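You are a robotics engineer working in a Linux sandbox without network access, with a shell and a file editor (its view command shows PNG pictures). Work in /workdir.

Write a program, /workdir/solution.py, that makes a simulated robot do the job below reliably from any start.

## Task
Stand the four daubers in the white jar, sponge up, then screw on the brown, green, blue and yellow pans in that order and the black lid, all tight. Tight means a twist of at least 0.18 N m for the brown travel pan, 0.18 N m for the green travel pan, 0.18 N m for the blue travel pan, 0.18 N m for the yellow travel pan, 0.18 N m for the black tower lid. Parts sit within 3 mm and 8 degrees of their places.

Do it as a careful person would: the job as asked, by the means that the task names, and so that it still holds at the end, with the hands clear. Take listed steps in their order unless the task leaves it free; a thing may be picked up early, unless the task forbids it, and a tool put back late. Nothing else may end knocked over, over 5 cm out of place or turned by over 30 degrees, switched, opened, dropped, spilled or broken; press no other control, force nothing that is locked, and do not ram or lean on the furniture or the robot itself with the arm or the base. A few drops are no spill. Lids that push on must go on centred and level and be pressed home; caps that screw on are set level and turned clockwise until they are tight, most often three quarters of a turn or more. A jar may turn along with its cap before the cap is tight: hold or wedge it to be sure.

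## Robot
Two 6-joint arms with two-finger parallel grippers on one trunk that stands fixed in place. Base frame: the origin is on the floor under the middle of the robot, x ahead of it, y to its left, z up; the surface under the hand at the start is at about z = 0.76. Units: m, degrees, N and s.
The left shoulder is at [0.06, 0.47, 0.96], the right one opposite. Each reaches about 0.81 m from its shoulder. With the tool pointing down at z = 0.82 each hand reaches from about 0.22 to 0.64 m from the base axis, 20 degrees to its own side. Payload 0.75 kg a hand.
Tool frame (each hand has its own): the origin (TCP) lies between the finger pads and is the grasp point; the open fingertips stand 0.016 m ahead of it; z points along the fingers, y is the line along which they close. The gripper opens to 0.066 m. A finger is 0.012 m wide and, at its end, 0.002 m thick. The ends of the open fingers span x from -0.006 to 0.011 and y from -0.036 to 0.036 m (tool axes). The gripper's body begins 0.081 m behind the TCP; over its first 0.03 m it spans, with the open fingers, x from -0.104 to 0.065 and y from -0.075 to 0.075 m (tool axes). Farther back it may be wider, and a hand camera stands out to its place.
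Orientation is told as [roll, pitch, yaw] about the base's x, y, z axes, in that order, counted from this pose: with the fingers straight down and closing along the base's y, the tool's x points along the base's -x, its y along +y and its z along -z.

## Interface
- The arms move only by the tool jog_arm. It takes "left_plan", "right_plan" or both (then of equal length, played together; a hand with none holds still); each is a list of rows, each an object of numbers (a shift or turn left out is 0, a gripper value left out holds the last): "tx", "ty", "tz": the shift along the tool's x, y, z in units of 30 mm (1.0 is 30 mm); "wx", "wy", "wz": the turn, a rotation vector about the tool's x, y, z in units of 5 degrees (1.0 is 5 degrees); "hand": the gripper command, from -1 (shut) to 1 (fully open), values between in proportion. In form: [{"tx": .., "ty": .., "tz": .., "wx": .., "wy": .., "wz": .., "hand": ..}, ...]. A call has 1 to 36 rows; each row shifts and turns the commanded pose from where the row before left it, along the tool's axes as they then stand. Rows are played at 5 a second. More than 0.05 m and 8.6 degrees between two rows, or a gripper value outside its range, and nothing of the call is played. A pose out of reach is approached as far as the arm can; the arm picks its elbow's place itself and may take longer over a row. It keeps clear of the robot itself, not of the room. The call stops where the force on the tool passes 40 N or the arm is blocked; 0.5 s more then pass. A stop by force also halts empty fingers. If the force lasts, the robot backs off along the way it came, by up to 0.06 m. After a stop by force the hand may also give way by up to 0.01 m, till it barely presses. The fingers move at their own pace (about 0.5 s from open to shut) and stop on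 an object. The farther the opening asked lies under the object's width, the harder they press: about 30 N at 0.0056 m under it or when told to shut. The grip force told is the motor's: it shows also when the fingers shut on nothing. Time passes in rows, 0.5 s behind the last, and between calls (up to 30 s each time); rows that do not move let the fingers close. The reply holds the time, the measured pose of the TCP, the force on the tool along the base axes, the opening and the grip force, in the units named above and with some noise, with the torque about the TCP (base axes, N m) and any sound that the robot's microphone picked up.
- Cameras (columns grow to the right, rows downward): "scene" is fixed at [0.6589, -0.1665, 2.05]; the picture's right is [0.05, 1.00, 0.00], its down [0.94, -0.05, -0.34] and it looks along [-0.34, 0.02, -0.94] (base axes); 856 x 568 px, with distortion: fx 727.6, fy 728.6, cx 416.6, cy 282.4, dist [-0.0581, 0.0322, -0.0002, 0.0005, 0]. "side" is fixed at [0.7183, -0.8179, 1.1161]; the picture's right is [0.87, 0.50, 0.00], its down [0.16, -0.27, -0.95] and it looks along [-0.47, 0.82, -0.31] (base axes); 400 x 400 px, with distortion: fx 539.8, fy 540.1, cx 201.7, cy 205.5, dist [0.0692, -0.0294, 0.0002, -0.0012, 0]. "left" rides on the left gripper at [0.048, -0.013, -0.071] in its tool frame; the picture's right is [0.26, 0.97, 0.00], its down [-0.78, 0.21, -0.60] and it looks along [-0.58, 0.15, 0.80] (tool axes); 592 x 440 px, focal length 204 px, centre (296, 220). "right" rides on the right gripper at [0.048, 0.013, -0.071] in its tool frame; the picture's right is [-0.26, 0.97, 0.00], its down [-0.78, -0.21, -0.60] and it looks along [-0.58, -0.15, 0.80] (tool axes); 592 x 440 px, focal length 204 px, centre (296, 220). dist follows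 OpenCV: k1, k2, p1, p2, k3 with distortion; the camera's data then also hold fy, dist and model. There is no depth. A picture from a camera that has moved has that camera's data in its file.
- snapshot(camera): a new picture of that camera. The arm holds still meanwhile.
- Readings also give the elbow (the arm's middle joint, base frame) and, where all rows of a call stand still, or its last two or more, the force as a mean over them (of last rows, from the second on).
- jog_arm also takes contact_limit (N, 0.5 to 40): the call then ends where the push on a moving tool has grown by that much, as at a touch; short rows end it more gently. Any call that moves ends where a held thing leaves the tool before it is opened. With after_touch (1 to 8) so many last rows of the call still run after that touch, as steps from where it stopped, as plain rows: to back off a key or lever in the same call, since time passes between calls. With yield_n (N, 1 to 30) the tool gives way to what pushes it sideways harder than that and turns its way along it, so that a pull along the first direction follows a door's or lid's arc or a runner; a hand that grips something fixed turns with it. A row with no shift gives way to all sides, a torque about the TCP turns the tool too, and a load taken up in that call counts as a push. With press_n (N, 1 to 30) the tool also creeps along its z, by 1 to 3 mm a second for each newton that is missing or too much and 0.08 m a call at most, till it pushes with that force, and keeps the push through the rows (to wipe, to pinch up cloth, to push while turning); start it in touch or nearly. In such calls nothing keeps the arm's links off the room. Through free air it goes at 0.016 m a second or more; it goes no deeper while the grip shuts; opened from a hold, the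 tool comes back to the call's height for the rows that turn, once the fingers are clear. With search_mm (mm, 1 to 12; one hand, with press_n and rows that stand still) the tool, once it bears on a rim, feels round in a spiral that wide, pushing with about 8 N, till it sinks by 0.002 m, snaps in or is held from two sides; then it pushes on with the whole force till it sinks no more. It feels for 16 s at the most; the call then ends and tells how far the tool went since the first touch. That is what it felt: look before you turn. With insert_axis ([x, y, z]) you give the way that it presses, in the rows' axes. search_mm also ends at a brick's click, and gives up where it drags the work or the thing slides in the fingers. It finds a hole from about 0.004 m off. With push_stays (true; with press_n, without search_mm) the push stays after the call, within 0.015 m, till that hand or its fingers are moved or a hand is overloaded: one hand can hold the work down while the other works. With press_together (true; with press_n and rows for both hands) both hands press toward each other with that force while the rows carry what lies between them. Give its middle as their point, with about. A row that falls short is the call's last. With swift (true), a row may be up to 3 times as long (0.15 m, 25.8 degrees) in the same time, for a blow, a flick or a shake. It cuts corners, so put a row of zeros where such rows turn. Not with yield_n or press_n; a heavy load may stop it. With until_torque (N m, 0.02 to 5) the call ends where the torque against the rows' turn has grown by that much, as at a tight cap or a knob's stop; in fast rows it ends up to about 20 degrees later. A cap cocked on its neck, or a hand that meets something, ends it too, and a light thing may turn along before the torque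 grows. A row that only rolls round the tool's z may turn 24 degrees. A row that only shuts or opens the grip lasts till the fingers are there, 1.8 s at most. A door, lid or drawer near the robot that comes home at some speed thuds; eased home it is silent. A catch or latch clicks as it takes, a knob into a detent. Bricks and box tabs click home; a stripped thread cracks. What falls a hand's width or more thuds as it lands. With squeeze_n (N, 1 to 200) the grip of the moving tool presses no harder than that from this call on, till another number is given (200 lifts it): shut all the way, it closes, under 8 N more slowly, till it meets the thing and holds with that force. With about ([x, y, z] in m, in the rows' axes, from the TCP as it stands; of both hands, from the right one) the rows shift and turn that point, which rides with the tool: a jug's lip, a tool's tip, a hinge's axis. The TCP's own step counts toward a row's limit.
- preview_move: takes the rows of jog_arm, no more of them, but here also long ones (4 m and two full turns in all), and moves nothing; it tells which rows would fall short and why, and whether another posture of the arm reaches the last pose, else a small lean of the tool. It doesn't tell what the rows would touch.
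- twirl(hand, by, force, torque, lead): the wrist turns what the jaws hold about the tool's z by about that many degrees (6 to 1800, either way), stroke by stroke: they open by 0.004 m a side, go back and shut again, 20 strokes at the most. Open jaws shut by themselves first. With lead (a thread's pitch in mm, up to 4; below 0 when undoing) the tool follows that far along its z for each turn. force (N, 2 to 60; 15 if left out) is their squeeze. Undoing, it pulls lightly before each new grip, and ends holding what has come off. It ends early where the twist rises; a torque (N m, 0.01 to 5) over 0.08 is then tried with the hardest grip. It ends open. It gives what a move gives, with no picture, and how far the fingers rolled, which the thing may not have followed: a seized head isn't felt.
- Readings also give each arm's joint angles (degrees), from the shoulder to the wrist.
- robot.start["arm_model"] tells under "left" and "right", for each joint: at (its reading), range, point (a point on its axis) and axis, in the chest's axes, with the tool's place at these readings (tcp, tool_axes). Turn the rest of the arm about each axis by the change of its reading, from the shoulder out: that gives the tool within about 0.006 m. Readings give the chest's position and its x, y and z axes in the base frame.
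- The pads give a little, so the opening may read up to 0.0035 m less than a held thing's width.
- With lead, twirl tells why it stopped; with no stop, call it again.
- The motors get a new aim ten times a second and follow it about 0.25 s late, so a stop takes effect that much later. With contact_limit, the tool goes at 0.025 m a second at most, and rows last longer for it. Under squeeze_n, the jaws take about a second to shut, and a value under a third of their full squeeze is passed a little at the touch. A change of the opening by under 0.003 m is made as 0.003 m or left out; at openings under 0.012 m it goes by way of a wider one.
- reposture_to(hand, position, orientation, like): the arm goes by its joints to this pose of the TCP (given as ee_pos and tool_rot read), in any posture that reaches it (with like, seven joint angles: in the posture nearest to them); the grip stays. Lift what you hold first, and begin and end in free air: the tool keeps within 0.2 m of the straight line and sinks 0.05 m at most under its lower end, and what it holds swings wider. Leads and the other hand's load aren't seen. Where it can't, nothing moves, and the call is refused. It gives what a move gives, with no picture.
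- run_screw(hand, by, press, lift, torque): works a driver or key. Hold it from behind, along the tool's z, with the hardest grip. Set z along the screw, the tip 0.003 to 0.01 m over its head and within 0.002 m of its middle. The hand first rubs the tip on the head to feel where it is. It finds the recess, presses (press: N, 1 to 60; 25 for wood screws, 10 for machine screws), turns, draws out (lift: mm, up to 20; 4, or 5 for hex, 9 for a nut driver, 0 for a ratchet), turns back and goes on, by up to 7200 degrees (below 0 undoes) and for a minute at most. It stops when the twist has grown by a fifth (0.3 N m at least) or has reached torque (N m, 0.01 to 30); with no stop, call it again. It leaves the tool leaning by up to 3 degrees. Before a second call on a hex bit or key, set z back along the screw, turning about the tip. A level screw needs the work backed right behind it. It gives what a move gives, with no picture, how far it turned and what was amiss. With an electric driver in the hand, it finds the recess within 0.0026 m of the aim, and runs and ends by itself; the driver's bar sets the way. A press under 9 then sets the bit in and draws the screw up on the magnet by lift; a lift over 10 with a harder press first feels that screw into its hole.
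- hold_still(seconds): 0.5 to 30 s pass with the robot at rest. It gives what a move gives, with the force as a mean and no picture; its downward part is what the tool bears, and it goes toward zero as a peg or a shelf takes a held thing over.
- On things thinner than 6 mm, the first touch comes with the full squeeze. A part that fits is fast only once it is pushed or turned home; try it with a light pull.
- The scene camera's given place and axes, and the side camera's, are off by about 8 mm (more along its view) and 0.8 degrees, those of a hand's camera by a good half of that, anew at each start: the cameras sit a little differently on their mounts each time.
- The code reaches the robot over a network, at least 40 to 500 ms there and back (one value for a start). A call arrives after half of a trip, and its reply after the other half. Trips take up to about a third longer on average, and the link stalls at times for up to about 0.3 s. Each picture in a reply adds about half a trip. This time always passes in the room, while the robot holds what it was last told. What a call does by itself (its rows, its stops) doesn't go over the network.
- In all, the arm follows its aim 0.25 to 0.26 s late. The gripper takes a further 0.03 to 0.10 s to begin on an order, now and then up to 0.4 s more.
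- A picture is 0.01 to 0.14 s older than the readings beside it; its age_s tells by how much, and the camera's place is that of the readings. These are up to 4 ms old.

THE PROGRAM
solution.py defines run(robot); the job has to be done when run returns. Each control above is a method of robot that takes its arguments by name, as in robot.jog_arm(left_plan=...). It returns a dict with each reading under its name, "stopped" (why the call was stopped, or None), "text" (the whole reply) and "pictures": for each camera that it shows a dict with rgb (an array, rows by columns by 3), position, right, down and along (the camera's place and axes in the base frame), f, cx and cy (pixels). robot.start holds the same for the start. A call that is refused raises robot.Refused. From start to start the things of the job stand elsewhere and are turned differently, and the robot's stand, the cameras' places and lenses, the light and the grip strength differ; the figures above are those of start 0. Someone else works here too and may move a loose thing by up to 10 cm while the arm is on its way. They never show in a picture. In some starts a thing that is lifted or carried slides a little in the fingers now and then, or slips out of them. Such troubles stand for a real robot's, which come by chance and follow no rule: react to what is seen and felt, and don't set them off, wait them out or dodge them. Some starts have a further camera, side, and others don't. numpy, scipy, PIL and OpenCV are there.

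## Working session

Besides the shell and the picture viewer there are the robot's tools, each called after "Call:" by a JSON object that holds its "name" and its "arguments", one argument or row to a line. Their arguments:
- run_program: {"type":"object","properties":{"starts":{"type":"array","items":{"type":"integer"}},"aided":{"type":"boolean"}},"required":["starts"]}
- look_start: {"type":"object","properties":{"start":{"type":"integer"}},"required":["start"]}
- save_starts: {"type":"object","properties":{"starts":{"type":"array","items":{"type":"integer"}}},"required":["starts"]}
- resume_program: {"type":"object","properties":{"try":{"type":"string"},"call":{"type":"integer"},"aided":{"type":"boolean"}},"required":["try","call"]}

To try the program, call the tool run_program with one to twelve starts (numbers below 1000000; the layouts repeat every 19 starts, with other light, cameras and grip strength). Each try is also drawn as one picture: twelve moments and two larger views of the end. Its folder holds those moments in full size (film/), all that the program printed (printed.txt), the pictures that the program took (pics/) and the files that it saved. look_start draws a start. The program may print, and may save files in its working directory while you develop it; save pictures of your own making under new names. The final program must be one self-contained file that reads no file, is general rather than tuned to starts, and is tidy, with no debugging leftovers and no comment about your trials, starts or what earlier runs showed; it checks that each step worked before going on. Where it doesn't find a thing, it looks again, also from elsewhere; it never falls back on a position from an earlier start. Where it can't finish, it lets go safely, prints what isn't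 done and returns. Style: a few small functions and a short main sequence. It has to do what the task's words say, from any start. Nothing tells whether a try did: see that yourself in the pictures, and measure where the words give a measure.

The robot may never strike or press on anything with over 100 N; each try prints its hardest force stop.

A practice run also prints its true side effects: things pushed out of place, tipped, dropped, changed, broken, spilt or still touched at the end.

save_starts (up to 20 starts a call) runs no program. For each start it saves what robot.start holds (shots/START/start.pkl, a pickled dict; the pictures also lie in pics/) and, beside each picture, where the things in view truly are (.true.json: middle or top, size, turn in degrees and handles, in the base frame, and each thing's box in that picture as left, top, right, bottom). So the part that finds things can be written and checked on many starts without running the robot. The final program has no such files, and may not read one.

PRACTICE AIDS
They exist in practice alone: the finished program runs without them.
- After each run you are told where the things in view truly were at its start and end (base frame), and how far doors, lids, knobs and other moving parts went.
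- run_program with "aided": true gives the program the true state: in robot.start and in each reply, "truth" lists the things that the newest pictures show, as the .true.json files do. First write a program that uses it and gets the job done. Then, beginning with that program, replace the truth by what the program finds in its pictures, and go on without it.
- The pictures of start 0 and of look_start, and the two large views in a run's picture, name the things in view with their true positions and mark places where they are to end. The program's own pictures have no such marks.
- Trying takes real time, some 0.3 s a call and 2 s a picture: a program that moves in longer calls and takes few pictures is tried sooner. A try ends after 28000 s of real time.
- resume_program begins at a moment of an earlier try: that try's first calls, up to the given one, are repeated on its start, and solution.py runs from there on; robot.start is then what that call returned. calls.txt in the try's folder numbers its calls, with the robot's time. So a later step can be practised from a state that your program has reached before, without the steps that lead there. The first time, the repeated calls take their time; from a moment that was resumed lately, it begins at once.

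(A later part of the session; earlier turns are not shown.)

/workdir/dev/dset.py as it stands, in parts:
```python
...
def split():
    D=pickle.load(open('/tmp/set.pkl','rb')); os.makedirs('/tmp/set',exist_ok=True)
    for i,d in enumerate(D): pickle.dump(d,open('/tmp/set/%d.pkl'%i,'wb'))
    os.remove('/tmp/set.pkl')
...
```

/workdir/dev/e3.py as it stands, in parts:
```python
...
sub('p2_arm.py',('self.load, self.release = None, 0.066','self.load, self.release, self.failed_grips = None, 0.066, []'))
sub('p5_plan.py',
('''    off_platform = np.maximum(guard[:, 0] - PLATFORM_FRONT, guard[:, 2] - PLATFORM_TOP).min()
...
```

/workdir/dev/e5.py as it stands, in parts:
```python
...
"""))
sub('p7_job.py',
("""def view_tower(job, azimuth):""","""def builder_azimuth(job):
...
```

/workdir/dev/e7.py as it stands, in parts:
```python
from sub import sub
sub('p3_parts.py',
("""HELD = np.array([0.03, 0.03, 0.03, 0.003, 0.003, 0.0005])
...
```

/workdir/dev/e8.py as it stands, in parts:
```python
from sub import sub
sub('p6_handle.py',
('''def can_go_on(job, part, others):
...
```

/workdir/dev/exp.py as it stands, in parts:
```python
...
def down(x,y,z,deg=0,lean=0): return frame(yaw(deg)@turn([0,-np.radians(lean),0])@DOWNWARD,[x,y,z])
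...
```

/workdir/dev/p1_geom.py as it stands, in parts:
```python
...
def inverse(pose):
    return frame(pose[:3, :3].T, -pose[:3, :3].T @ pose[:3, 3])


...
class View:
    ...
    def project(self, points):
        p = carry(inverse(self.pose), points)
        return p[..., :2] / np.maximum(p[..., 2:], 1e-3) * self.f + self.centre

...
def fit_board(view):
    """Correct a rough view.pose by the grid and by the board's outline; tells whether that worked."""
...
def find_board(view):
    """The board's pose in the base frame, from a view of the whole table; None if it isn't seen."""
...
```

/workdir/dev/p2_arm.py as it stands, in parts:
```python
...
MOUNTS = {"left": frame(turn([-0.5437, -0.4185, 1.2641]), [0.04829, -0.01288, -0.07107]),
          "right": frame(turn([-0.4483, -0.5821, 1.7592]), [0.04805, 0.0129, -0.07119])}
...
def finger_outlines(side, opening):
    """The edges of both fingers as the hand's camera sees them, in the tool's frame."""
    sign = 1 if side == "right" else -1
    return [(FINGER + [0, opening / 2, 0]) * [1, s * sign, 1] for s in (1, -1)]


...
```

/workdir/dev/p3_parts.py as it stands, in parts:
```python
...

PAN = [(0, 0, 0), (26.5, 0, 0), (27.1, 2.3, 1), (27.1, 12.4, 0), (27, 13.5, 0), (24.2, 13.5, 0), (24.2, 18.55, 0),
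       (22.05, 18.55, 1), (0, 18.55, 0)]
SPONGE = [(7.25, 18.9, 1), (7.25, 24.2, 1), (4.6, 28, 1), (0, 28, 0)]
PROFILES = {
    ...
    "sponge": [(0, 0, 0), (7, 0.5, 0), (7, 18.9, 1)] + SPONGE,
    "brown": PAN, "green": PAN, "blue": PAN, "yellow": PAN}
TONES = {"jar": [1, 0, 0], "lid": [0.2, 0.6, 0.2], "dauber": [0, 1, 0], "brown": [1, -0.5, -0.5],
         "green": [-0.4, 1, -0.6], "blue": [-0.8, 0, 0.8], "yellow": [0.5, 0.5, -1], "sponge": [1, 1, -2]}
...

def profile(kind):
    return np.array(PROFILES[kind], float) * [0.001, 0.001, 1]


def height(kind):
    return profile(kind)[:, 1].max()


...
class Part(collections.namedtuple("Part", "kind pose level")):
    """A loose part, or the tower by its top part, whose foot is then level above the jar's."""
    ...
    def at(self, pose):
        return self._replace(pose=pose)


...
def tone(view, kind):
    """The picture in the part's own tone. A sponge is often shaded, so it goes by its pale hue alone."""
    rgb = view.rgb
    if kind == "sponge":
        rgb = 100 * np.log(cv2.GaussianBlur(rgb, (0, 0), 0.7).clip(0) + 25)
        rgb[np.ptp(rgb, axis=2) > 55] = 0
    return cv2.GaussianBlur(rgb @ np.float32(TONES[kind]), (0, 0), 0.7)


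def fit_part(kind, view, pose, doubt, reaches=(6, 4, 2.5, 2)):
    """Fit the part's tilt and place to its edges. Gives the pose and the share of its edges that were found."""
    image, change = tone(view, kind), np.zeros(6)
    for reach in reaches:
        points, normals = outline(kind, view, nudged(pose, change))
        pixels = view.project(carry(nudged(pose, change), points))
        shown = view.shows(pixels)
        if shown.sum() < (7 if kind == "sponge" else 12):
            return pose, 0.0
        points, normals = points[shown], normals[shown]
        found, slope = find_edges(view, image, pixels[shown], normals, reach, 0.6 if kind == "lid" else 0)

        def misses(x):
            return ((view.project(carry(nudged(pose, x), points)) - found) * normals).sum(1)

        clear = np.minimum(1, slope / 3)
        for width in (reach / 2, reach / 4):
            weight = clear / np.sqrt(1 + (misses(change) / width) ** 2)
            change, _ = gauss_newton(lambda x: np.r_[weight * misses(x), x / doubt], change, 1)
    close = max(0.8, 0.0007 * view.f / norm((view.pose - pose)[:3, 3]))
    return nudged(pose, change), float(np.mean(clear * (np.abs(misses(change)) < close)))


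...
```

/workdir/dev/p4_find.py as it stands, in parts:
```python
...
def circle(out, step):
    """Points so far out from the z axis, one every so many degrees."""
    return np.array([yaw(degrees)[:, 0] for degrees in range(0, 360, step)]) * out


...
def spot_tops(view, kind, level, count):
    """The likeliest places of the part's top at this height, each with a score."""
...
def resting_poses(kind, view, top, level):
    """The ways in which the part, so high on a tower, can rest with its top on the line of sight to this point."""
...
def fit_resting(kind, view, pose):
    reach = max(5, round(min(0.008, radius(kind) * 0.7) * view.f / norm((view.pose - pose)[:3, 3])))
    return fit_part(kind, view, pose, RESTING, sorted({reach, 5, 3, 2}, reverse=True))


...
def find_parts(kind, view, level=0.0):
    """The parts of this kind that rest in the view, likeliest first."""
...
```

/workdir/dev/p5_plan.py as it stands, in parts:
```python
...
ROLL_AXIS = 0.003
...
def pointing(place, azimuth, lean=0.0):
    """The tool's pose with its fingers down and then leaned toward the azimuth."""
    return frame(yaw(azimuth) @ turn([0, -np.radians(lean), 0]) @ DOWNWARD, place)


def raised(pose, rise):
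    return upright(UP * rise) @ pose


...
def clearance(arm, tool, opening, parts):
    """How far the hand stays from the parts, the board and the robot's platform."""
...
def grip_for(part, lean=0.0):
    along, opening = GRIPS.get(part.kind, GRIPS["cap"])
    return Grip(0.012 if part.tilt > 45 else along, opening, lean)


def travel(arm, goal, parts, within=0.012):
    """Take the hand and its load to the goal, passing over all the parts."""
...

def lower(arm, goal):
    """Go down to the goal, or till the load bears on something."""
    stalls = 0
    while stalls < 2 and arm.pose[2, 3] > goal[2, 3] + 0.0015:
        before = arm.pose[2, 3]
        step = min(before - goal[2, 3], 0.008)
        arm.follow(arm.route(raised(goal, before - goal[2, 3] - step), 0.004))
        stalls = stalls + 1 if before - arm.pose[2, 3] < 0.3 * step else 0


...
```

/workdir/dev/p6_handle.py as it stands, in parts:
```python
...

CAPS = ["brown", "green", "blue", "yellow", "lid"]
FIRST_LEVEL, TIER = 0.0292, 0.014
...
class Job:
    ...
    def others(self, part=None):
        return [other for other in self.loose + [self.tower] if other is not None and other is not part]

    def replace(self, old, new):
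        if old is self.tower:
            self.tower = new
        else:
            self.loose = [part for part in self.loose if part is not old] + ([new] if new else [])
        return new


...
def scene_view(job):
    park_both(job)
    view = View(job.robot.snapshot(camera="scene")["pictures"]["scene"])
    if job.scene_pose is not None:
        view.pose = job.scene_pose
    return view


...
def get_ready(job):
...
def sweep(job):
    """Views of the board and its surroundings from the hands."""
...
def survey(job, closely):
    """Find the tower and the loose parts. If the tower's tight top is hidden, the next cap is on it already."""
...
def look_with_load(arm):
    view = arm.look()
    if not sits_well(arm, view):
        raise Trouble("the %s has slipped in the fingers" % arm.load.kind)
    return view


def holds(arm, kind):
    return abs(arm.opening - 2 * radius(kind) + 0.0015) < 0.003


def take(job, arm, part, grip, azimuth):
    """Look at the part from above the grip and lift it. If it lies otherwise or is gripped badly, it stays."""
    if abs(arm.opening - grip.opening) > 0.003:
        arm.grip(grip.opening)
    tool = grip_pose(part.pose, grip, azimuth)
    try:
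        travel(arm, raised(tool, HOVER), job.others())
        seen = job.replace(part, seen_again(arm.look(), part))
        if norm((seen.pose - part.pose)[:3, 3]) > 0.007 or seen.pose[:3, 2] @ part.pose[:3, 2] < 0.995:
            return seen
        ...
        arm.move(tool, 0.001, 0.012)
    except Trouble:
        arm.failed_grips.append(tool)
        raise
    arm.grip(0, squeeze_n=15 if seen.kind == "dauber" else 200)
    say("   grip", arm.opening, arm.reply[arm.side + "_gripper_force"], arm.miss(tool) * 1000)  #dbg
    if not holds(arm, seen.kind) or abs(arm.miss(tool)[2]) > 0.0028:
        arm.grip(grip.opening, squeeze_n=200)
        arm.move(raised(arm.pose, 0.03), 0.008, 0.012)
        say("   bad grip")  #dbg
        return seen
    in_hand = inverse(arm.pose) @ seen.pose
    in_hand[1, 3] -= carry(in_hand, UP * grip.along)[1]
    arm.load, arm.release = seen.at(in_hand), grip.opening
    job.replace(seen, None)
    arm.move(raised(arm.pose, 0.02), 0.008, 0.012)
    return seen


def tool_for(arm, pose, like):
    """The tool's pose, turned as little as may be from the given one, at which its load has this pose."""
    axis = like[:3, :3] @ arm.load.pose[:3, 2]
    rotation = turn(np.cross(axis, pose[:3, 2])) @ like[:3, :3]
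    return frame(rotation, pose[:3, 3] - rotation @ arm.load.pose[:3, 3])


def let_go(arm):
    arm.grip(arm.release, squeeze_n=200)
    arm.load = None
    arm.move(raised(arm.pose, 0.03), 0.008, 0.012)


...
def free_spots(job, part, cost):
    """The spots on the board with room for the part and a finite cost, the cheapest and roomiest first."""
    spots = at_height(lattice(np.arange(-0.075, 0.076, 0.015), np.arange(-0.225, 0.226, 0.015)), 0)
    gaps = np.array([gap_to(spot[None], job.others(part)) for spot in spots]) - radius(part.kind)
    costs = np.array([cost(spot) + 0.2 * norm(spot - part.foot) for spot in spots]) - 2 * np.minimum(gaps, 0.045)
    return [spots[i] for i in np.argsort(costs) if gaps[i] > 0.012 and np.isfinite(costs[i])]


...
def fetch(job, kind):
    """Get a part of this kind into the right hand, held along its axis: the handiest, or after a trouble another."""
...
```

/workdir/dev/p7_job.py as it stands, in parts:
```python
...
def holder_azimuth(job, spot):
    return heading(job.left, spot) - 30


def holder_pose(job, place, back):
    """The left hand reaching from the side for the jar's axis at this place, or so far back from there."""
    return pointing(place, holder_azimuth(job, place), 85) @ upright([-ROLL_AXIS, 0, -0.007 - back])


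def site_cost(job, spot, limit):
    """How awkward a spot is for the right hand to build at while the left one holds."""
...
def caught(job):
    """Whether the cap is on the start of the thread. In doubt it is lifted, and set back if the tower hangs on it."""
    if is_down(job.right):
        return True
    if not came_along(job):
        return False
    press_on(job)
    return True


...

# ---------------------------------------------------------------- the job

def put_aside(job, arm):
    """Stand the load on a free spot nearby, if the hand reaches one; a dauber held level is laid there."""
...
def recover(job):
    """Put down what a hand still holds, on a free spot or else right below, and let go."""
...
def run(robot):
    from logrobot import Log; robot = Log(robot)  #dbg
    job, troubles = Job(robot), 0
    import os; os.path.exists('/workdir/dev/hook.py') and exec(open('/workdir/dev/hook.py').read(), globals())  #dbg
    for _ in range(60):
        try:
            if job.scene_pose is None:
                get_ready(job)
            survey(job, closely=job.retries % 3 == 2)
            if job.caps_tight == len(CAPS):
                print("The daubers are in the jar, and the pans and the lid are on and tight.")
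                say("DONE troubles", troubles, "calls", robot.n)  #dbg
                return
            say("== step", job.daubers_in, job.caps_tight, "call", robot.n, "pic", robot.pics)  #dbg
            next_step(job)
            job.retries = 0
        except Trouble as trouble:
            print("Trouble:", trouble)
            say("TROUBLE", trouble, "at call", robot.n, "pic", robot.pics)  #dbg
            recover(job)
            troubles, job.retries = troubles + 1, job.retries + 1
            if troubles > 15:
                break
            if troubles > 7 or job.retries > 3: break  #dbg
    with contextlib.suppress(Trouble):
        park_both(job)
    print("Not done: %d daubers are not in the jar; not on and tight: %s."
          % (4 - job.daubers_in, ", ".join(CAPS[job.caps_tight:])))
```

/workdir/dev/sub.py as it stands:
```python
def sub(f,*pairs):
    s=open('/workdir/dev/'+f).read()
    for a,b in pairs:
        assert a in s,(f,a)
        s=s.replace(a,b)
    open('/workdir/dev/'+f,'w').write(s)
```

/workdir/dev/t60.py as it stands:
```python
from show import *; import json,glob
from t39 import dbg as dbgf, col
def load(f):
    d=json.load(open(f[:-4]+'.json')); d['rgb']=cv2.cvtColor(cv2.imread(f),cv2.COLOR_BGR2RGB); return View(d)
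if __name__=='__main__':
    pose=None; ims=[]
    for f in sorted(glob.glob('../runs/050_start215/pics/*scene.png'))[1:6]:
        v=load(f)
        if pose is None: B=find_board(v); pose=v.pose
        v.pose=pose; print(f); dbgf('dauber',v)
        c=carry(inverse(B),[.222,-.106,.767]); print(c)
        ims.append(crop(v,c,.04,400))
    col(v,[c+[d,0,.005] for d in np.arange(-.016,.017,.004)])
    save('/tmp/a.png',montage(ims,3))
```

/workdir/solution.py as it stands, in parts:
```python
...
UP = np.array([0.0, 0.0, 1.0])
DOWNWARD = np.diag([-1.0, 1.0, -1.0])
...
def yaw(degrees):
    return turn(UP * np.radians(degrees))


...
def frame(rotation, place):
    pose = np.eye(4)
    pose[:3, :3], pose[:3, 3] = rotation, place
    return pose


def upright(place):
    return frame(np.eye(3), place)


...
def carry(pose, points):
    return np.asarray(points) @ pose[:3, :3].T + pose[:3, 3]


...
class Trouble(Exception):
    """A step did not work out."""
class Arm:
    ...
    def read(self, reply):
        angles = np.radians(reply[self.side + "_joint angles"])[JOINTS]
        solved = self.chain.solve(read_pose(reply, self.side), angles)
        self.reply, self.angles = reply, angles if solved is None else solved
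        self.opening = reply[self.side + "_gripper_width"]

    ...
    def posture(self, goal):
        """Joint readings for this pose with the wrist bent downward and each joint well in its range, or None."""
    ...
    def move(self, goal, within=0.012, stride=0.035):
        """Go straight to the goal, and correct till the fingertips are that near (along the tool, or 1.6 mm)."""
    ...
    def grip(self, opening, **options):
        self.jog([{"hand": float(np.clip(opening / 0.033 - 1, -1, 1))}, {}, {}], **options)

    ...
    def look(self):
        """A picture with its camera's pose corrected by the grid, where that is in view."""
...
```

View /tmp/a.png

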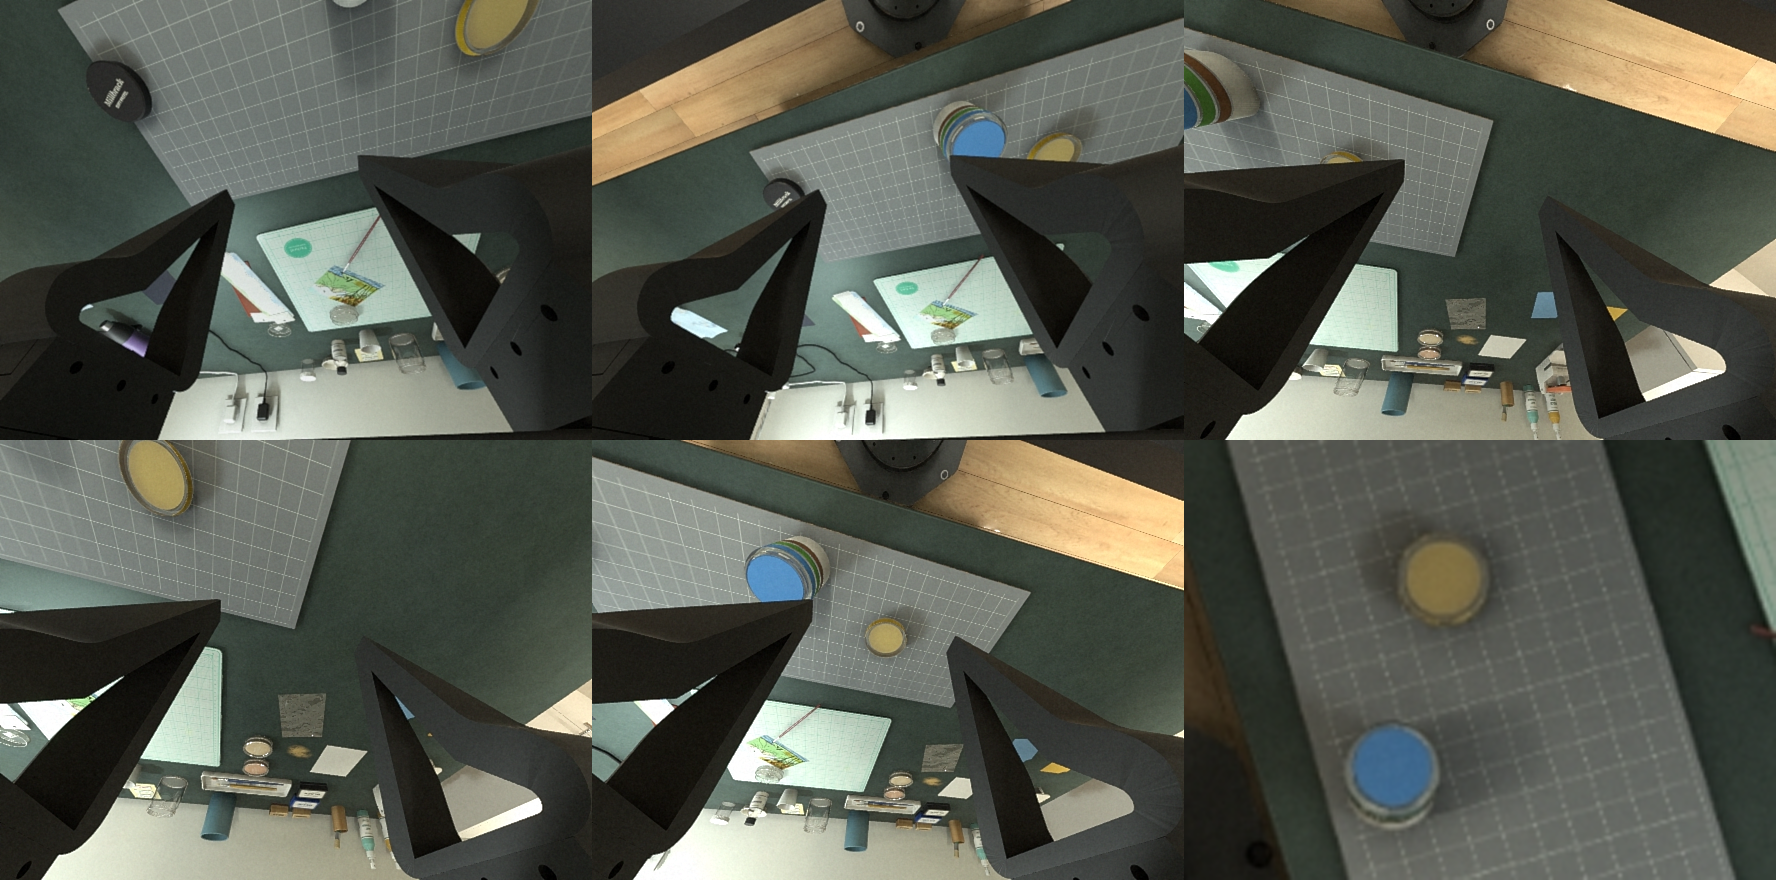

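```bash
cd /workdir/dev; cat show.py t39.py dbg.py logrobot.py; cat st.sh; cat > t75.py <<'E'
from t60 import *
run='../runs/060_start300'
s=load(run+'/pics/624_scene.png'); B=find_board(s)
print(B.round(3)); print(find_parts('lid',s))
for n in (628,633,638,643,648,653,659,664):
    v=load(run+'/pics/%d_right.png'%n); v.pose=inverse(B)@v.told
    hidden=np.zeros(v.free.shape,np.uint8); p=v.pose; v.pose=MOUNTS['right']
    for o in finger_outlines('right',.066):
        outer,tip,heel,inner=v.project(o); c=[tip+12*(outer-tip),tip,heel,heel+5*(inner-heel)]; c.append([c[0][0],c[3][1]]); cv2.fillPoly(hidden,[np.round(c).astype(np.int32)],1)
    v.free=cv2.dilate(hidden,np.ones((15,15)))==0; v.pose=p
    ok=fit_board(v)
    print(n,ok)
    for score,top in spot_tops(v,'lid',height('lid'),1):
        for t in [top,*(top+circle(.009,60))][:7]:
            print('   ',[ (lambda f:'%s t%.0f q%.2f'%((f[0][:3,3]*1000).round(1),Part('lid',f[0],0).tilt,f[1]))(fit_resting('lid',v,p)) for p in resting_poses('lid',v,t,0)])
E
python t75.py
```

```text
"""show.py run idx[:zoom] ... : pictures of a run by look number, flipped upright"""
import sys; from p7_job import *; from logrobot import readlog; from util import *
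def looks(run):
    L=readlog('/workdir/runs/'+run); out={}; n=0
    for name,kw,r in L:
        if name=='snapshot':
            n+=1; v=View(r['pictures'][kw['camera']]); v.truth=r.get('truth'); v.cam=kw['camera']; out[n]=v
        if name=='note' and 'mount' in kw:
            a=Arm.__new__(Arm); a.side=kw['side']; a.mount=kw['mount']; a.opening=kw['opening']
            class X(Arm): pose=kw['tool']
            a.__class__=X; a.place_view(v); v.pose=kw['pose']; v.tool=kw['tool']; v.opening=kw['opening']; v.mount=kw['mount']
    return out
def crop(v,c,half,size=480,marks=()):
    m=v.project(c); s=half*v.f/norm(v.pose[:3,3]-c); k=size/2/s
    M=np.array([[k,0,size/2-k*m[0]],[0,k,size/2-k*m[1]]])
    im=np.clip(cv2.warpAffine(v.rgb,M,(size,size),flags=cv2.INTER_CUBIC)*1.3,0,255).astype(np.uint8)
    for P in marks:
        for p in v.project(P)@M[:,:2].T+M[:,2]: cv2.circle(im,tuple(np.round(p).astype(int)),1,(255,0,0),-1)
    return im
if __name__=='__main__':
    V=looks(sys.argv[1]); ims=[]
    for a in sys.argv[2:]:
        n,*z=a.split(':'); v=V[int(n)]
        im=crop(v,carry(v.tool,[0,0,float(z[1]) if len(z)>1 else .03]),float(z[0])) if z else cv2.resize(np.clip(v.rgb*1.2,0,255).astype('u1'),(480,480))
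        cv2.putText(im,a,(3,14),0,.5,(255,255,0)); ims.append(im)
    save('/tmp/a.png',montage(ims,min(3,len(ims))))
from show import *
def dbg(kind,view,level=0.):
    for score, top in spot_tops(view, kind, height(kind) + level, 8):
        reach = max(5, round(min(0.008, radius(kind) * 0.7) * view.f / norm(view.pose[:3, 3] - top)))
        fits = [fit_part(kind, view, pose, RESTING, sorted({reach, 5, 3, 2}, reverse=True)) for pose in resting_poses(kind, view, top, level)]
        print('  ',kind,'%.2f'%score,top*1e3,[(sh(p),'%.2f'%q) for p,q in fits],kind=='lid' and fits and lettered(view,fits[0][0]))
def col(view,P):
    pixels = view.project(at_height(lattice(np.arange(-0.1, 0.1, 0.007), np.arange(-0.25, 0.25, 0.007)), 0))
    board = view.sample(pixels[view.shows(pixels)] if view.shows(pixels).sum() > 20 else pixels)
    grey = np.median(board[board.mean(1) >= np.percentile(board.mean(1), 35)], 0)
    c=view.sample(view.project(np.array(P))); r=np.log((c+8)/(grey+8))
    print('  grey',grey,c.tolist(),np.round(np.stack([r.mean(1),r[:,0]-r[:,1],r[:,2]-r[:,1]],1)*100).tolist())
if __name__=='__main__':
    V=looks('032_start12'); dbg('lid',V[89]); col(V[89],[[.101+d,.059,.0137] for d in (-.02,.02)]+[[.14,.059,-.006]])
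    V=looks('032_start6'); dbg('dauber',V[9]); col(V[9],[[-.125,-.068,.006],[-.141,-.068,.006]])
import numpy as np, os
np.set_printoptions(suppress=True,linewidth=220,precision=1)
_f=[]
def say(*a,end='\n'):
    if os.getcwd().endswith('/dev'): return print(*a,end=end,flush=True)
    if not _f: _f.append(open('dbg.txt','w'))
    print(*a,file=_f[0],end=end,flush=True)
def sh(p): return '%s tilt %s'%(p[:3,3]*1e3,np.degrees(p[:2,2]))
import pickle,numpy as np
class Log:
    def __init__(s,robot):
        s.robot=robot; s.start=robot.start; s.Refused=robot.Refused; s.n=0; s.pics=0; s.truth=robot.start.get('truth')
        s.f=open('log.pkl','wb'); s.put('start',{},robot.start)
    def put(s,name,kw,r):
        pickle.dump((name,kw,r),s.f); s.f.flush()
    def note(s,**kw): s.put('note',kw,None)
    def __getattr__(s,name):
        def call(**kw):
            r=getattr(s.robot,name)(**kw); s.n+=1; s.put(name,kw,r)
            if name=='snapshot': s.pics+=1; s.truth=r.get('truth')
            for l in r.get('text','').split('\n'):
                if 'sound' in l or 'hear' in l: print('   SOUND',s.n,l)
            return r
        return call
def readlog(path):
    f=open(path+'/log.pkl','rb'); out=[]
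    while True:
        try: out.append(pickle.load(f))
        except EOFError: return out
for r in /workdir/runs/$1_start*; do echo -n "${r##*/}: "; grep -E "SEAT|gap|TROUBLE|search|bad grip|DONE" $r/dbg.txt | awk '/search/{printf " s"} /bad grip/{printf " b"} /SEAT/{printf " %s",substr($2,1,2)} /gap/{printf ":%s",$2} /TROUBLE/{printf " T"} /DONE/{printf " done"}'; echo; done
[[ 1.  -0.   0.   0.4]
 [ 0.   1.   0.  -0.1]
 [ 0.   0.   1.   0.8]
 [ 0.   0.   0.   1. ]]
[Part(kind='lid', pose=array([[ 1. , -0. ,  0. ,  0. ],
       [ 0. ,  1. , -0.2, -0.3],
       [-0. ,  0.2,  1. , -0. ],
       [ 0. ,  0. ,  0. ,  1. ]]), level=0.0), Part(kind='lid', pose=array([[ 1. , -0. ,  0. , -0.2],
       [ 0. ,  1. ,  0. , -0.2],
       [-0. , -0. ,  1. , -0. ],
       [ 0. ,  0. ,  0. ,  1. ]]), level=0.0)]
628 True
    ['[  49.4 -260.8   -0.1] t0 q0.79', '[  49.2 -261.5   -0.2] t12 q0.60']
    ['[  49.5 -262.3    0. ] t0 q0.44', '[  49.5 -261.8   -0.2] t12 q0.61']
    ['[  49.4 -260.6   -0.1] t0 q0.89', '[  49.1 -260.7   -0.2] t13 q0.61']
    ['[  48.5 -259.8   -0. ] t0 q0.45', '[  44.2 -250.5   -0.1] t13 q0.19']
    ['[  40.2 -260.8    0. ] t0 q0.38', '[  39.9 -260.1   -0.2] t12 q0.34']
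    ['[  46.4 -262.4   -1.5] t10 q0.36']
    ['[  50.9 -262.4   -1.5] t10 q0.34']
633 True
    ['[  49.4 -262.4   -0. ] t0 q0.65', '[  49.1 -261.7   -0.1] t13 q0.81']
    ['[  49.4 -262.4   -0. ] t0 q0.63', '[  49.1 -261.6   -0.2] t13 q0.78']
    ['[  49.5 -262.3   -0.1] t0 q0.67']
    ['[  40.9 -254.7    0. ] t0 q0.36']
    ['[  38.  -258.6   -0. ] t0 q0.44', '[  38.4 -257.1   -0.2] t13 q0.43']
    ['[  48.9 -261.5   -1.3] t10 q0.75']
    ['[  49.2 -261.2   -1.3] t10 q0.68']
638 True
    ['[  49.7 -260.9   -0. ] t0 q0.88', '[  49.2 -261.6   -0.3] t12 q0.68']
    ['[  49.6 -261.9    0. ] t0 q0.61', '[  49.2 -261.6   -0.2] t12 q0.64']
    ['[  49.7 -260.7   -0. ] t0 q0.87', '[  49.1 -261.1   -0.2] t13 q0.57']
    ['[  44.2 -257.6    0. ] t0 q0.28', '[  43.2 -249.5   -0.1] t13 q0.33']
    ['[  39.  -260.5   -0. ] t0 q0.29', '[  39.  -259.    -0.3] t12 q0.33']
    ['[  45.3 -263.3   -1.5] t10 q0.38']
    ['[  51.2 -263.3   -1.5] t10 q0.31']
643 True
    ['[  49.4 -262.4   -0. ] t0 q0.75', '[  49.1 -261.6   -0.2] t13 q0.74']
    ['[  49.4 -262.4   -0. ] t0 q0.72', '[  49.1 -261.6   -0.1] t13 q0.76']
    ['[  49.4 -262.3   -0.1] t0 q0.67']
    ['[  40.5 -255.1    0. ] t0 q0.37']
    ['[  38.2 -258.5   -0. ] t0 q0.31', '[  38.8 -257.3   -0.2] t13 q0.36']
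    ['[  49.  -261.5   -1.3] t10 q0.75']
    ['[  49.2 -261.1   -1.3] t10 q0.75']
648 True
    ['[  49.2 -261.5   -0. ] t0 q0.64', '[  49.1 -261.6   -0.2] t12 q0.66']
    ['[  49.5 -262.4    0. ] t0 q0.47', '[  49.  -261.4   -0.3] t12 q0.59']
    ['[  49.5 -260.7   -0.1] t0 q0.82', '[  48.9 -260.9   -0.2] t13 q0.68']
    ['[  48.  -259.3   -0. ] t0 q0.29', '[  44.1 -249.8   -0.1] t13 q0.30']
    ['[  39.4 -260.6   -0. ] t0 q0.31', '[  38.7 -259.5   -0.3] t12 q0.25']
    ['[  46.  -262.7   -1.5] t10 q0.39']
    ['[  50.5 -261.9   -1.5] t10 q0.43']
653 True
    ['[  49.5 -262.4   -0. ] t0 q0.74', '[  49.1 -261.5   -0.2] t13 q0.72']
    ['[  49.5 -262.4   -0. ] t0 q0.74', '[  49.1 -261.6   -0.2] t13 q0.75']
    ['[  49.6 -262.2   -0.1] t0 q0.86']
    ['[  41.2 -255.     0. ] t0 q0.24']
    ['[  38.1 -258.3   -0. ] t0 q0.49', '[  38.4 -257.2   -0.2] t13 q0.40']
    ['[  48.9 -261.5   -1.3] t10 q0.83']
    ['[  49.2 -261.3   -1.3] t10 q0.75']
659 True
    ['[  49.6 -261.1   -0. ] t0 q0.87', '[  49.4 -260.2   -0.3] t13 q0.41']
    ['[  49.7 -260.9   -0.1] t0 q0.93', '[  49.5 -260.5   -0.2] t13 q0.79']
    ['[  49.7 -260.9   -0.1] t0 q0.94']
    ['[  41.7 -254.9   -0. ] t0 q0.27']
    ['[  39.2 -260.1   -0. ] t0 q0.30', '[  39.  -259.4   -0.2] t13 q0.33']
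    ['[  48.8 -261.2   -1.3] t10 q0.77']
    ['[  49.5 -261.    -1.3] t10 q0.58']
664 True
    ['[  49.5 -262.3   -0. ] t0 q0.71', '[  49.1 -261.6   -0.1] t13 q0.74']
    ['[  49.4 -262.3   -0.1] t0 q0.66', '[  49.1 -261.6   -0.1] t13 q0.74']
    ['[  49.5 -262.2   -0.1] t0 q0.71']
    ['[  41.3 -254.1   -0. ] t0 q0.30']
    ['[  38.4 -258.3   -0. ] t0 q0.48', '[  38.5 -257.2   -0.2] t13 q0.45']
    ['[  48.9 -261.5   -1.3] t10 q0.75']
    ['[  49.2 -261.    -1.3] t10 q0.74']
```

```bash
cd /workdir/runs; for r in */; do f=$r/printed.txt; [ -f $f ] && grep -q -E "left the tool|slipped" $f && { echo "== $r"; grep -E -B1 -A1 "left the tool|slipped" $f | cut -c1-110; tail -1 $f | cut -c1-100; }; done 2>/dev/null | tail -120; ls | wc -l
```

```text
The daubers are in the jar, and the pans and the lid are on and tight.
The daubers are in the jar, and the pans and the lid are on and tight.
== 035_start16/
Trouble: the dauber has slipped in the fingers
Trouble: the brown does not go onto the neck
Trouble: the brown has slipped in the fingers
Trouble: the jar is not where it was
Trouble: the brown has slipped in the fingers
Trouble: the yellow has slipped in the fingers
Trouble: the yellow has slipped in the fingers
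Trouble: the yellow is not where it was
Not done: 0 daubers are not in the jar; not on and tight: lid.
== 037_start24/
Trouble: the yellow has slipped in the fingers
   SOUND 576 heard: thud, thud
Not done: 0 daubers are not in the jar; not on and tight: yellow, lid.
== 037_start25/
Trouble: the dauber is not where it was
Trouble: the brown has slipped in the fingers
The daubers are in the jar, and the pans and the lid are on and tight.
The daubers are in the jar, and the pans and the lid are on and tight.
== 038_start24/
Trouble: the brown has slipped in the fingers
Trouble: stopped in row 5 (right hand): the held thing left the tool; the commanded pose is now the measured o
Trouble: the green has slipped in the fingers
Trouble: the yellow has slipped in the fingers
The daubers are in the jar, and the pans and the lid are on and tight.
The daubers are in the jar, and the pans and the lid are on and tight.
== 038_start25/
Trouble: the brown has slipped in the fingers
The daubers are in the jar, and the pans and the lid are on and tight.
The daubers are in the jar, and the pans and the lid are on and tight.
== 042_start47/
Trouble: the dauber is not where it was
Trouble: the brown has slipped in the fingers
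The daubers are in the jar, and the pans and the lid are on and tight.
The daubers are in the jar, and the pans and the lid are on and tight.
== 042_start52/
Trouble: the green has slipped in the fingers
The daubers are in the jar, and the pans and the lid are on and tight.
The daubers are in the jar, and the pans and the lid are on and tight.
== 043_start24/
Trouble: the brown is held askew
Trouble: the green has slipped in the fingers
The daubers are in the jar, and the pans and the lid are on and tight.
The daubers are in the jar, and the pans and the lid are on and tight.
== 043_start58/
Trouble: stopped in row 5 (left hand): the held thing left the tool; the commanded pose is now the measured on
The daubers are in the jar, and the pans and the lid are on and tight.
The daubers are in the jar, and the pans and the lid are on and tight.
== 044_start200/
Trouble: the dauber is not where it was
Trouble: the brown has slipped in the fingers
Tight: brown, turned with 0.63 N m against 0.52 N m in the holding hand.
The daubers are in the jar, and the pans and the lid are on and tight.
== 044_start204/
Trouble: stopped in row 3 (right hand): the force on the tool passed its limit at 40 N (the readings are from 
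Trouble: the dauber has slipped in the fingers
Trouble: the dauber is not where it was
--
Tight: green, turned with 0.67 N m against 0.52 N m in the holding hand.
Trouble: stopped in row 5 (right hand): the held thing left the tool; the commanded pose is now the measured o
Tight: blue, turned with 0.51 N m against 0.41 N m in the holding hand.
Trouble: stopped in row 6 (right hand): the held thing left the tool; the commanded pose is now the measured o
Tight: yellow, turned with 0.52 N m against 0.38 N m in the holding hand.
The daubers are in the jar, and the pans and the lid are on and tight.
== 044_start209/
Tight: blue, turned with 0.51 N m against 0.42 N m in the holding hand.
Trouble: the yellow has slipped in the fingers
Trouble: the jar was not found
Not done: 0 daubers are not in the jar; not on and tight: yellow, lid.
== 049_start204/
Trouble: something is in the way under the dauber
Trouble: the dauber has slipped in the fingers
Trouble: stopped in row 7 (right hand): the held thing left the tool; the commanded pose is now the measured o
Tight: brown, turned with 0.50 N m against 0.41 N m in the holding hand.
The daubers are in the jar, and the pans and the lid are on and tight.
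== 049_start209/
Trouble: something is in the way under the dauber
Trouble: the dauber has slipped in the fingers
Tight: brown, turned with 0.54 N m against 0.42 N m in the holding hand.
The daubers are in the jar, and the pans and the lid are on and tight.
== 050_start214/
Tight: brown, turned with 0.72 N m against 0.55 N m in the holding hand.
Trouble: the green has slipped in the fingers
Tight: green, turned with 0.53 N m against 0.40 N m in the holding hand.
--
Tight: yellow, turned with 0.58 N m against 0.46 N m in the holding hand.
Trouble: stopped in row 12 (right hand): the held thing left the tool; the commanded pose is now the measured 
Trouble: no loose lid was found
Not done: 0 daubers are not in the jar; not on and tight: lid.
== 050_start217/
Tight: blue, turned with 0.73 N m against 0.57 N m in the holding hand.
Trouble: stopped in row 7 (left hand): the held thing left the tool; the commanded pose is now the measured on
Tight: yellow, turned with 0.55 N m against 0.40 N m in the holding hand.
The daubers are in the jar, and the pans and the lid are on and tight.
== 057_start242/
Trouble: the brown has slipped in the fingers
Tight: brown, turned with 0.54 N m against 0.43 N m in the holding hand.
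Trouble: stopped in row 6 (right hand): the held thing left the tool; the commanded pose is now the measured o
Tight: green, turned with 0.65 N m against 0.46 N m in the holding hand.
The daubers are in the jar, and the pans and the lid are on and tight.
== 060_start304/
Tight: brown, turned with 0.56 N m against 0.47 N m in the holding hand.
Trouble: the green has slipped in the fingers
Tight: green, turned with 0.55 N m against 0.41 N m in the holding hand.
Tight: blue, turned with 0.81 N m against 0.68 N m in the holding hand.
Trouble: the yellow has slipped in the fingers
Tight: yellow, turned with 0.75 N m against 0.66 N m in the holding hand.
The daubers are in the jar, and the pans and the lid are on and tight.
== 060_start307/
Tight: blue, turned with 0.65 N m against 0.47 N m in the holding hand.
Trouble: the yellow has slipped in the fingers
Tight: yellow, turned with 0.63 N m against 0.51 N m in the holding hand.
The daubers are in the jar, and the pans and the lid are on and tight.
== 060_start309/
Tight: blue, turned with 0.58 N m against 0.44 N m in the holding hand.
Trouble: stopped in row 16 (right hand): the held thing left the tool; the commanded pose is now the measured 
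Trouble: no loose yellow was found
Not done: 0 daubers are not in the jar; not on and tight: yellow, lid.
146
```

```bash
cd /workdir/runs; ls 057_start234; grep -n -A12 "gap" 057_start234/dbg.txt | sed -n 1,45p | cut -c1-170; cat ../dev/build.py ../dev/sub.py
```

```text
calls.txt
film
film.png
pics
printed.txt
solution.py
"""build.py [final]: concatenate the parts into ../solution.py"""
import sys,glob,re
final=len(sys.argv)>1
out=[]
for f in sorted(glob.glob('/workdir/dev/p[1-9]_*.py')):
    t=open(f).read()
    t=re.sub(r'^from p\d_\w+ import \*\n','',t,flags=re.M)
    t=re.sub(r'^import (copy|itertools|collections|contextlib|functools).*\n','',t,flags=re.M)
    if final: t=''.join(l for l in t.splitlines(True) if not l.rstrip().endswith('#dbg'))
    out.append(t.strip('\n'))
head=open('/workdir/dev/head.txt').read()
if not final: head+="import sys; sys.path.insert(0,'/workdir/dev')\n"
open('/workdir/solution.py','w').write(head+'\n\n\n'.join(out)+'\n')
def sub(f,*pairs):
    s=open('/workdir/dev/'+f).read()
    for a,b in pairs:
        assert a in s,(f,a)
        s=s.replace(a,b)
    open('/workdir/dev/'+f,'w').write(s)grep: 057_start234/dbg.txt: No such file or directory
```

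```bash
cd /workdir/dev; python --version; mkdir -p bak60; cp p?_*.py bak60/; cp ../solution.py bak_solution_060.py
python - <<'E'
from sub import sub
sub('p3_parts.py',
('''SPONGE = [''','''UPTURNED_PAN = [(0, 0, 0), (24.2, 0, 0), (24.2, 5.05, 0), (27, 5.05, 0), (27.1, 6.15, 1), (27.1, 16.25, 0),
                (26.5, 18.55, 0), (24.7, 18.55, 0), (24.7, 13.2, 0), (22.05, 13.2, 0.6), (0, 13.2, 0)]
SPONGE = ['''),
('''    "brown": PAN, "green": PAN, "blue": PAN, "yellow": PAN}
''','''    "upturned lid": [(0, 0, -1), (25.6, 0.1, -1), (26.9, 1.4, -1), (26.9, 13.7, -1), (0, 13.7, 0)],
    **{colour: PAN for colour in PANS}, **{"upturned " + colour: UPTURNED_PAN for colour in PANS}}
'''),
('''PAN = [(0, 0, 0), (26.5, 0, 0)''','''PANS = ["brown", "green", "blue", "yellow"]
PAN = [(0, 0, 0), (26.5, 0, 0)'''),
('''def profile(kind):''','''def name(kind):
    """The part's name, whichever way up it is."""
    return kind.split()[-1]


def other_way_up(kind):
    return "upturned " + kind if kind == name(kind) else name(kind)


def profile(kind):'''),
('np.float32(TONES[kind])','np.float32(TONES[name(kind)])'),
('0.6 if kind == "lid" else 0','0.6 if name(kind) == "lid" else 0'))
sub('p5_plan.py',
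('''def lower(arm, goal):''','''def lift(arm, rise):
    arm.move(raised(arm.pose, rise), 0.008, 0.012)


def lower(arm, goal):'''))
sub('p6_handle.py',
('CAPS = ["brown", "green", "blue", "yellow", "lid"]','CAPS = PANS + ["lid"]'),
('''def take(job, arm, part, grip, azimuth):
    """Look at the part from above the grip and lift it. If it lies otherwise or is gripped badly, it stays."""''',
'''def grasp(job, arm, part, grip, azimuth):
    """Look at the part from above the grip and grip it. If it lies otherwise or is gripped badly, it stays."""'''),
('''    job.replace(seen, None)
    arm.move(raised(arm.pose, 0.02), 0.008, 0.012)
    return seen
''','''    job.replace(seen, None)
    return seen


def take(job, arm, part, grip, azimuth):
    seen = grasp(job, arm, part, grip, azimuth)
    if arm.load:
        lift(arm, 0.02)
    return seen
'''),
('arm.move(raised(arm.pose, 0.03), 0.008, 0.012)','lift(arm, 0.03)'),
('arm.move(raised(arm.pose, 0.02), 0.008, 0.012)','lift(arm, 0.02)'))
sub('p7_job.py',
('arm.move(raised(arm.pose, 0.02), 0.008, 0.012)','lift(arm, 0.02)'),
('''def holder_pose(job, place, back):
    """The left hand reaching from the side for the jar's axis at this place, or so far back from there."""
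    return pointing(place, holder_azimuth(job, place), 85) @ upright([-ROLL_AXIS, 0, -0.007 - back])
''','''def holder_pose(job, place, back, lean=85, roll=0):
    """The left hand reaching from the side for a part's axis at this place, or so far back from there."""
    reaching = pointing(place, holder_azimuth(job, place), lean) @ frame(yaw(roll), 0)
    return reaching @ upright([-ROLL_AXIS, 0, -0.007 - back])
'''),
('''# ---------------------------------------------------------------- the job
''','''# ---------------------------------------------------------------- a cap that has landed upside down

SKIRT = 0.0135


def turning_place(job):
    """A place above the board at which the left hand has room to roll round."""
    arm, holder = job.right, job.left
    spots = free_spots(job, arm.load.at(arm.pose @ arm.load.pose), lambda spot: site_cost(job, spot, 0.2))
    for level, spot in itertools.product((0.13, 0.17, 0.21), spots):
        tools = [holder_pose(job, spot + UP * level, back, 90, roll)
                 for roll in (0, 180, 90, 270, 135, 225) for back in (0, 0.06, 0.12)]
        roomy = all(clearance(holder, tool, 0.066, job.others()) > 0.008 for tool in tools)
        if roomy and all(holder.posture(tool) is not None for tool in tools[:6]):
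            return spot + UP * level
    raise Trouble("there is no room to turn the %s over" % name(arm.load.kind))


def pass_and_roll(job, azimuth):
    """The left hand takes the right one's cap by its skirt and rolls half round, and the right one grips it again."""
    arm, holder = job.right, job.left
    look_with_load(arm)
    cap = arm.load.at(arm.pose @ arm.load.pose)
    place = cap.top - UP * SKIRT / 2
    holder.move(holder_pose(job, place, 0.05, 90, 180), 0.003)
    holder.look()
    holder.move(holder_pose(job, place, 0.003, 90, 180), 0.001, 0.012)
    holder.grip(0, squeeze_n=200)
    say("   passed", holder.opening, holder.reply["left_contact_force"], arm.reply["right_contact_force"])  #dbg
    if not holds(holder, cap.kind):
        raise Trouble("the left hand missed the %s" % cap.kind)
    holder.load = Part(other_way_up(cap.kind), inverse(holder.pose) @ frame(DOWNWARD, cap.top), 0.0)
    let_go(arm)
    lift(arm, 0.025)
    holder.move(holder_pose(job, place, 0.003, 90, 0), 0.002)
    look_with_load(holder)
    foot = carry(holder.pose, holder.load.foot)
    cap = Part(holder.load.kind, upright(foot), foot[2])
    for _ in range(3):
        cap = grasp(job, arm, cap, grip_for(cap), azimuth)
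        if arm.load:
            arm.load = arm.load._replace(level=0.0)
            return
    raise Trouble("the %s could not be taken back" % cap.kind)


def turn_over(job):
    """Turn the cap in the right hand over, and put it down."""
    arm, holder = job.right, job.left
    place = turning_place(job)
    azimuth = holder_azimuth(job, place) + 90
    say("turn over at", place * 1000, azimuth)  #dbg
    travel(holder, holder_pose(job, place, 0.12, 90, 180), job.others())
    holder.look()
    held = upright(place - UP * (height(arm.load.kind) - SKIRT / 2))
    travel(arm, tool_for(arm, held, pointing(place, azimuth)), job.others(), 0.003)
    try:
        pass_and_roll(job, azimuth)
    finally:
        if arm.load:
            holder.grip(0.066)
            holder.load = None
        holder.move(holder.pose @ upright([0, 0, -0.12]))
    put_aside(job, arm)


# ---------------------------------------------------------------- the job
'''))
E
cat > hook.py <<'E'
_sw,_sa=sits_well,seen_again
def sits_well(arm,view): return True if arm.load.kind!=name(arm.load.kind) else _sw(arm,view)
def seen_again(view,part): return part if part.kind!=name(part.kind) else _sa(view,part)
def probe(job):
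    get_ready(job); survey(job,False)
    for kind in CAPS:
        try:
            say('== flip',kind,job.robot.n,job.robot.pics)
            fetch(job,kind); turn_over(job)
            job.right.move(raised(job.right.pose,.025)); job.right.look(); say('above',job.robot.pics)
        except Trouble as t:
            say('TROUBLE',t,job.robot.n); recover(job)
        scene_view(job); say('scene',job.robot.pics)
    for v in sweep(job): pass
    raise SystemExit
E
python - <<'E'
from sub import sub
sub('p7_job.py',("""globals())  #dbg
""","""globals())  #dbg
    if 'probe' in globals() and probe(job): return  #dbg
"""))
sub('hook.py',('raise SystemExit','return True'))
E
python build.py; python -c "import ast;ast.parse(open('/workdir/solution.py').read())"
```

```text
Python 3.13.15
```

Call:
{"name": "run_program", "arguments": {
  "starts": [0],
  "aided": true
}}

```text
start 0: the program ran to its end; ended at 806 s after 348 calls; force stops 0; side effects: none; picture: runs/061_start0/film.png
truly, at the start (base frame, m): white dauber jar middle [0.312, -0.082, 0.783], turned -116.0 degrees; dauber middle [0.27, -0.209, 0.78], turned -97.0 degrees; dauber middle [0.473, 0.045, 0.774], turned -143.0 degrees; dauber middle [0.367, -0.216, 0.78], turned -169.0 degrees; dauber middle [0.307, 0.074, 0.78], turned -167.0 degrees; brown travel pan middle [0.419, -0.317, 0.775], turned -124.0 degrees; green travel pan middle [0.435, -0.154, 0.775], turned -65.0 degrees; blue travel pan middle [0.267, -0.309, 0.775], turned -112.0 degrees; yellow travel pan middle [0.273, 0.015, 0.775], turned 79.0 degrees; black tower lid middle [0.337, -0.422, 0.773], turned -137.0 degrees; grey project board middle [0.353, -0.159, 0.763], turned -89.0 degrees; fine red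 paintbrush middle [0.574, -0.141, 0.768], turned -33.0 degrees
truly, at the end (base frame, m): white dauber jar middle [0.312, -0.082, 0.783], turned -116.0 degrees; dauber middle [0.27, -0.209, 0.78], turned -97.0 degrees; dauber middle [0.473, 0.045, 0.774], turned -143.0 degrees; dauber middle [0.367, -0.216, 0.78], turned -169.0 degrees; dauber middle [0.307, 0.075, 0.78], turned -167.0 degrees; brown travel pan middle [0.425, -0.008, 0.775], turned -30.0 degrees; green travel pan middle [0.426, -0.157, 0.775], turned -52.0 degrees; blue travel pan middle [0.31, -0.279, 0.775], turned -31.0 degrees; yellow travel pan middle [0.277, 0.007, 0.775], turned 173.0 degrees; black tower lid middle [0.338, -0.422, 0.773], turned -137.0 degrees; grey project board middle [0.353, -0.159, 0.763], turned -89.0 degrees
```

```bash
cd /workdir/runs/061_start0; cut -c1-190 dbg.txt; cat printed.txt
```

```text
calibrated left 3 3 [-6.1  0.2  3.2] [-0.2  0.2  0.   0.3  0.3 -0.4  0.  -0.  -0.5] [28.9  7.5 -0.9]
calibrated right 3 2 [-5.  -3.7  0.6] [-0.1  0.1 -0.1 -2.8 -0.   0.5 -0.1  0.  -0.1] [22.9 13.3 -0.2]
survey jar[-41  77] bro[  63 -160] gre[81  4] blu[ -88 -149] yel[-78 175] lid[ -20 -261]t12 dau[122 202] dau[-44 234] dau[-84 -49] dau[ 13 -58]
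== flip brown 25 8
   seen brown [  64.1 -159.3    0. ] tilt [-0. -0.] moved [0.8 0.2 0. ]
   grip 0.0521 30.1 [0.4 0.1 0.6]
turn over at [ 15.  30. 130.] -3.40681978247477
   look 10 [1.6 0.8 0.7]
   look 11 [-1.1 -0.2 -1.2]
   load 11 [ 2.5 -0.  22.4] tilt [ 0.6 -0. ] was [ 3.4 -0.  22.1] tilt [-0.1  0.1] q 1.00
   passed 0.0521 [-0.3, 0.2, -0.5] [-0.6, -0.7, -1.0]
   (no grid)
   grip 0.0529 29.5 [ 0.2 -0.8  1.6]
   down 28.6
TROUBLE the right arm is held up 79
scene 16
== flip green 99 16
   crept [-0.9 -0.6  0.2]
   seen green [82.1  3.7  0. ] tilt [-0. -0.] moved [ 0.8 -0.2  0. ]
   grip 0.0527 30.2 [ 1.   0.1 -0.3]
turn over at [  0. 135. 130.] -0.20816432131155693
   load 19 [ 3.1 -0.  21.6] tilt [ 0.3 -0.1] was [ 4.   0.  21.2] tilt [-0.3 -0.1] q 0.98
   passed 0.0524 [1.1, -0.2, -0.3] [-1.7, -3.3, -1.7]
   (no grid)
   grip 0.0532 30.0 [-1.2 -0.7  1.9]
   down 0.9
   crept [-0.5 -0.4  0.1]
above 24
scene 25
== flip blue 160 25
   seen blue [ -87.9 -149.2    0. ] tilt [-0. -0.] moved [ 0.3 -0.2  0. ]
   grip 0.0518 29.7 [-0.3  0.6  0.3]
turn over at [  0. 135. 130.] -0.2985353559541579
   load 28 [ 2.4 -0.  22.2] tilt [ 0.6 -0.2] was [ 2.7 -0.  21.8] tilt [0. 0.] q 0.98
   passed 0.0521 [0.6, -1.2, 0.4] [2.0, 3.5, 0.1]
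   crept [-0.5  0.1 -0.3]
   (no grid)
   move 1.2 [-0.6  1.9 -0.5] [ 1.  -0.7 -2.7] [ 1.4 -0.6  1.6] [-0.5  0.7 -0.7] 0.3
   grip 0.0529 29.4 [ 0.  -0.4  0.7]
   crept [ 0.6  0.2 -0.2]
   down 30.1
TROUBLE the right arm is held up 220
   down 1.4
scene 34
== flip yellow 239 34
   crept [ 0.3  0.3 -0.3]
   seen yellow [-77.8 174.8   0. ] tilt [-0. -0.] moved [ 0.4 -0.1  0. ]
   grip 0.0524 30.2 [ 0.5 -0.   0.3]
turn over at [-45. 150. 130.] -3.6340801281549915
   look 36 [-0.5 -1.2  1.3]
   crept [ 0.  -0.9  0.3]
   load 37 [ 2.9 -0.  21.9] tilt [ 0.5 -0.3] was [ 3.5 -0.  21.8] tilt [0. 0.] q 0.90
   passed 0.0529 [0.1, -0.9, 0.1] [1.4, 2.4, 0.1]
   (no grid)
   grip 0.0532 29.5 [ 0.4  0.2 -1. ]
   down 2.1
above 42
scene 43
== flip lid 301 43
   seen lid [ -18.4 -260.6   -0. ] tilt [0. 0.] moved [1.2 0.6 0.1]
   seen lid [ -18.9 -261.4   -0.1] tilt [  0.4 -12.5] moved [-0.6 -0.8 -0.1]
   seen lid [ -18.5 -260.7   -0.1] tilt [0.  0.1] moved [ 0.5  0.7 -0. ]
   seen lid [ -18.9 -261.4   -0.1] tilt [  0.3 -12.5] moved [-0.5 -0.7  0. ]
   seen lid [ -18.5 -260.7   -0.1] tilt [0.  0.1] moved [0.5 0.7 0. ]
   seen lid [ -19.  -261.4   -0.1] tilt [  0.2 -12.5] moved [-0.5 -0.8 -0. ]
   seen lid [ -18.5 -260.6   -0.1] tilt [0.  0.1] moved [ 0.5  0.8 -0. ]
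   seen lid [ -19.  -261.4   -0.2] tilt [  0.6 -12.2] moved [-0.5 -0.8 -0.1]
TROUBLE the lid could not be taken 325
scene 52
   look 53 [-0.5  0.8 -1.2]
```

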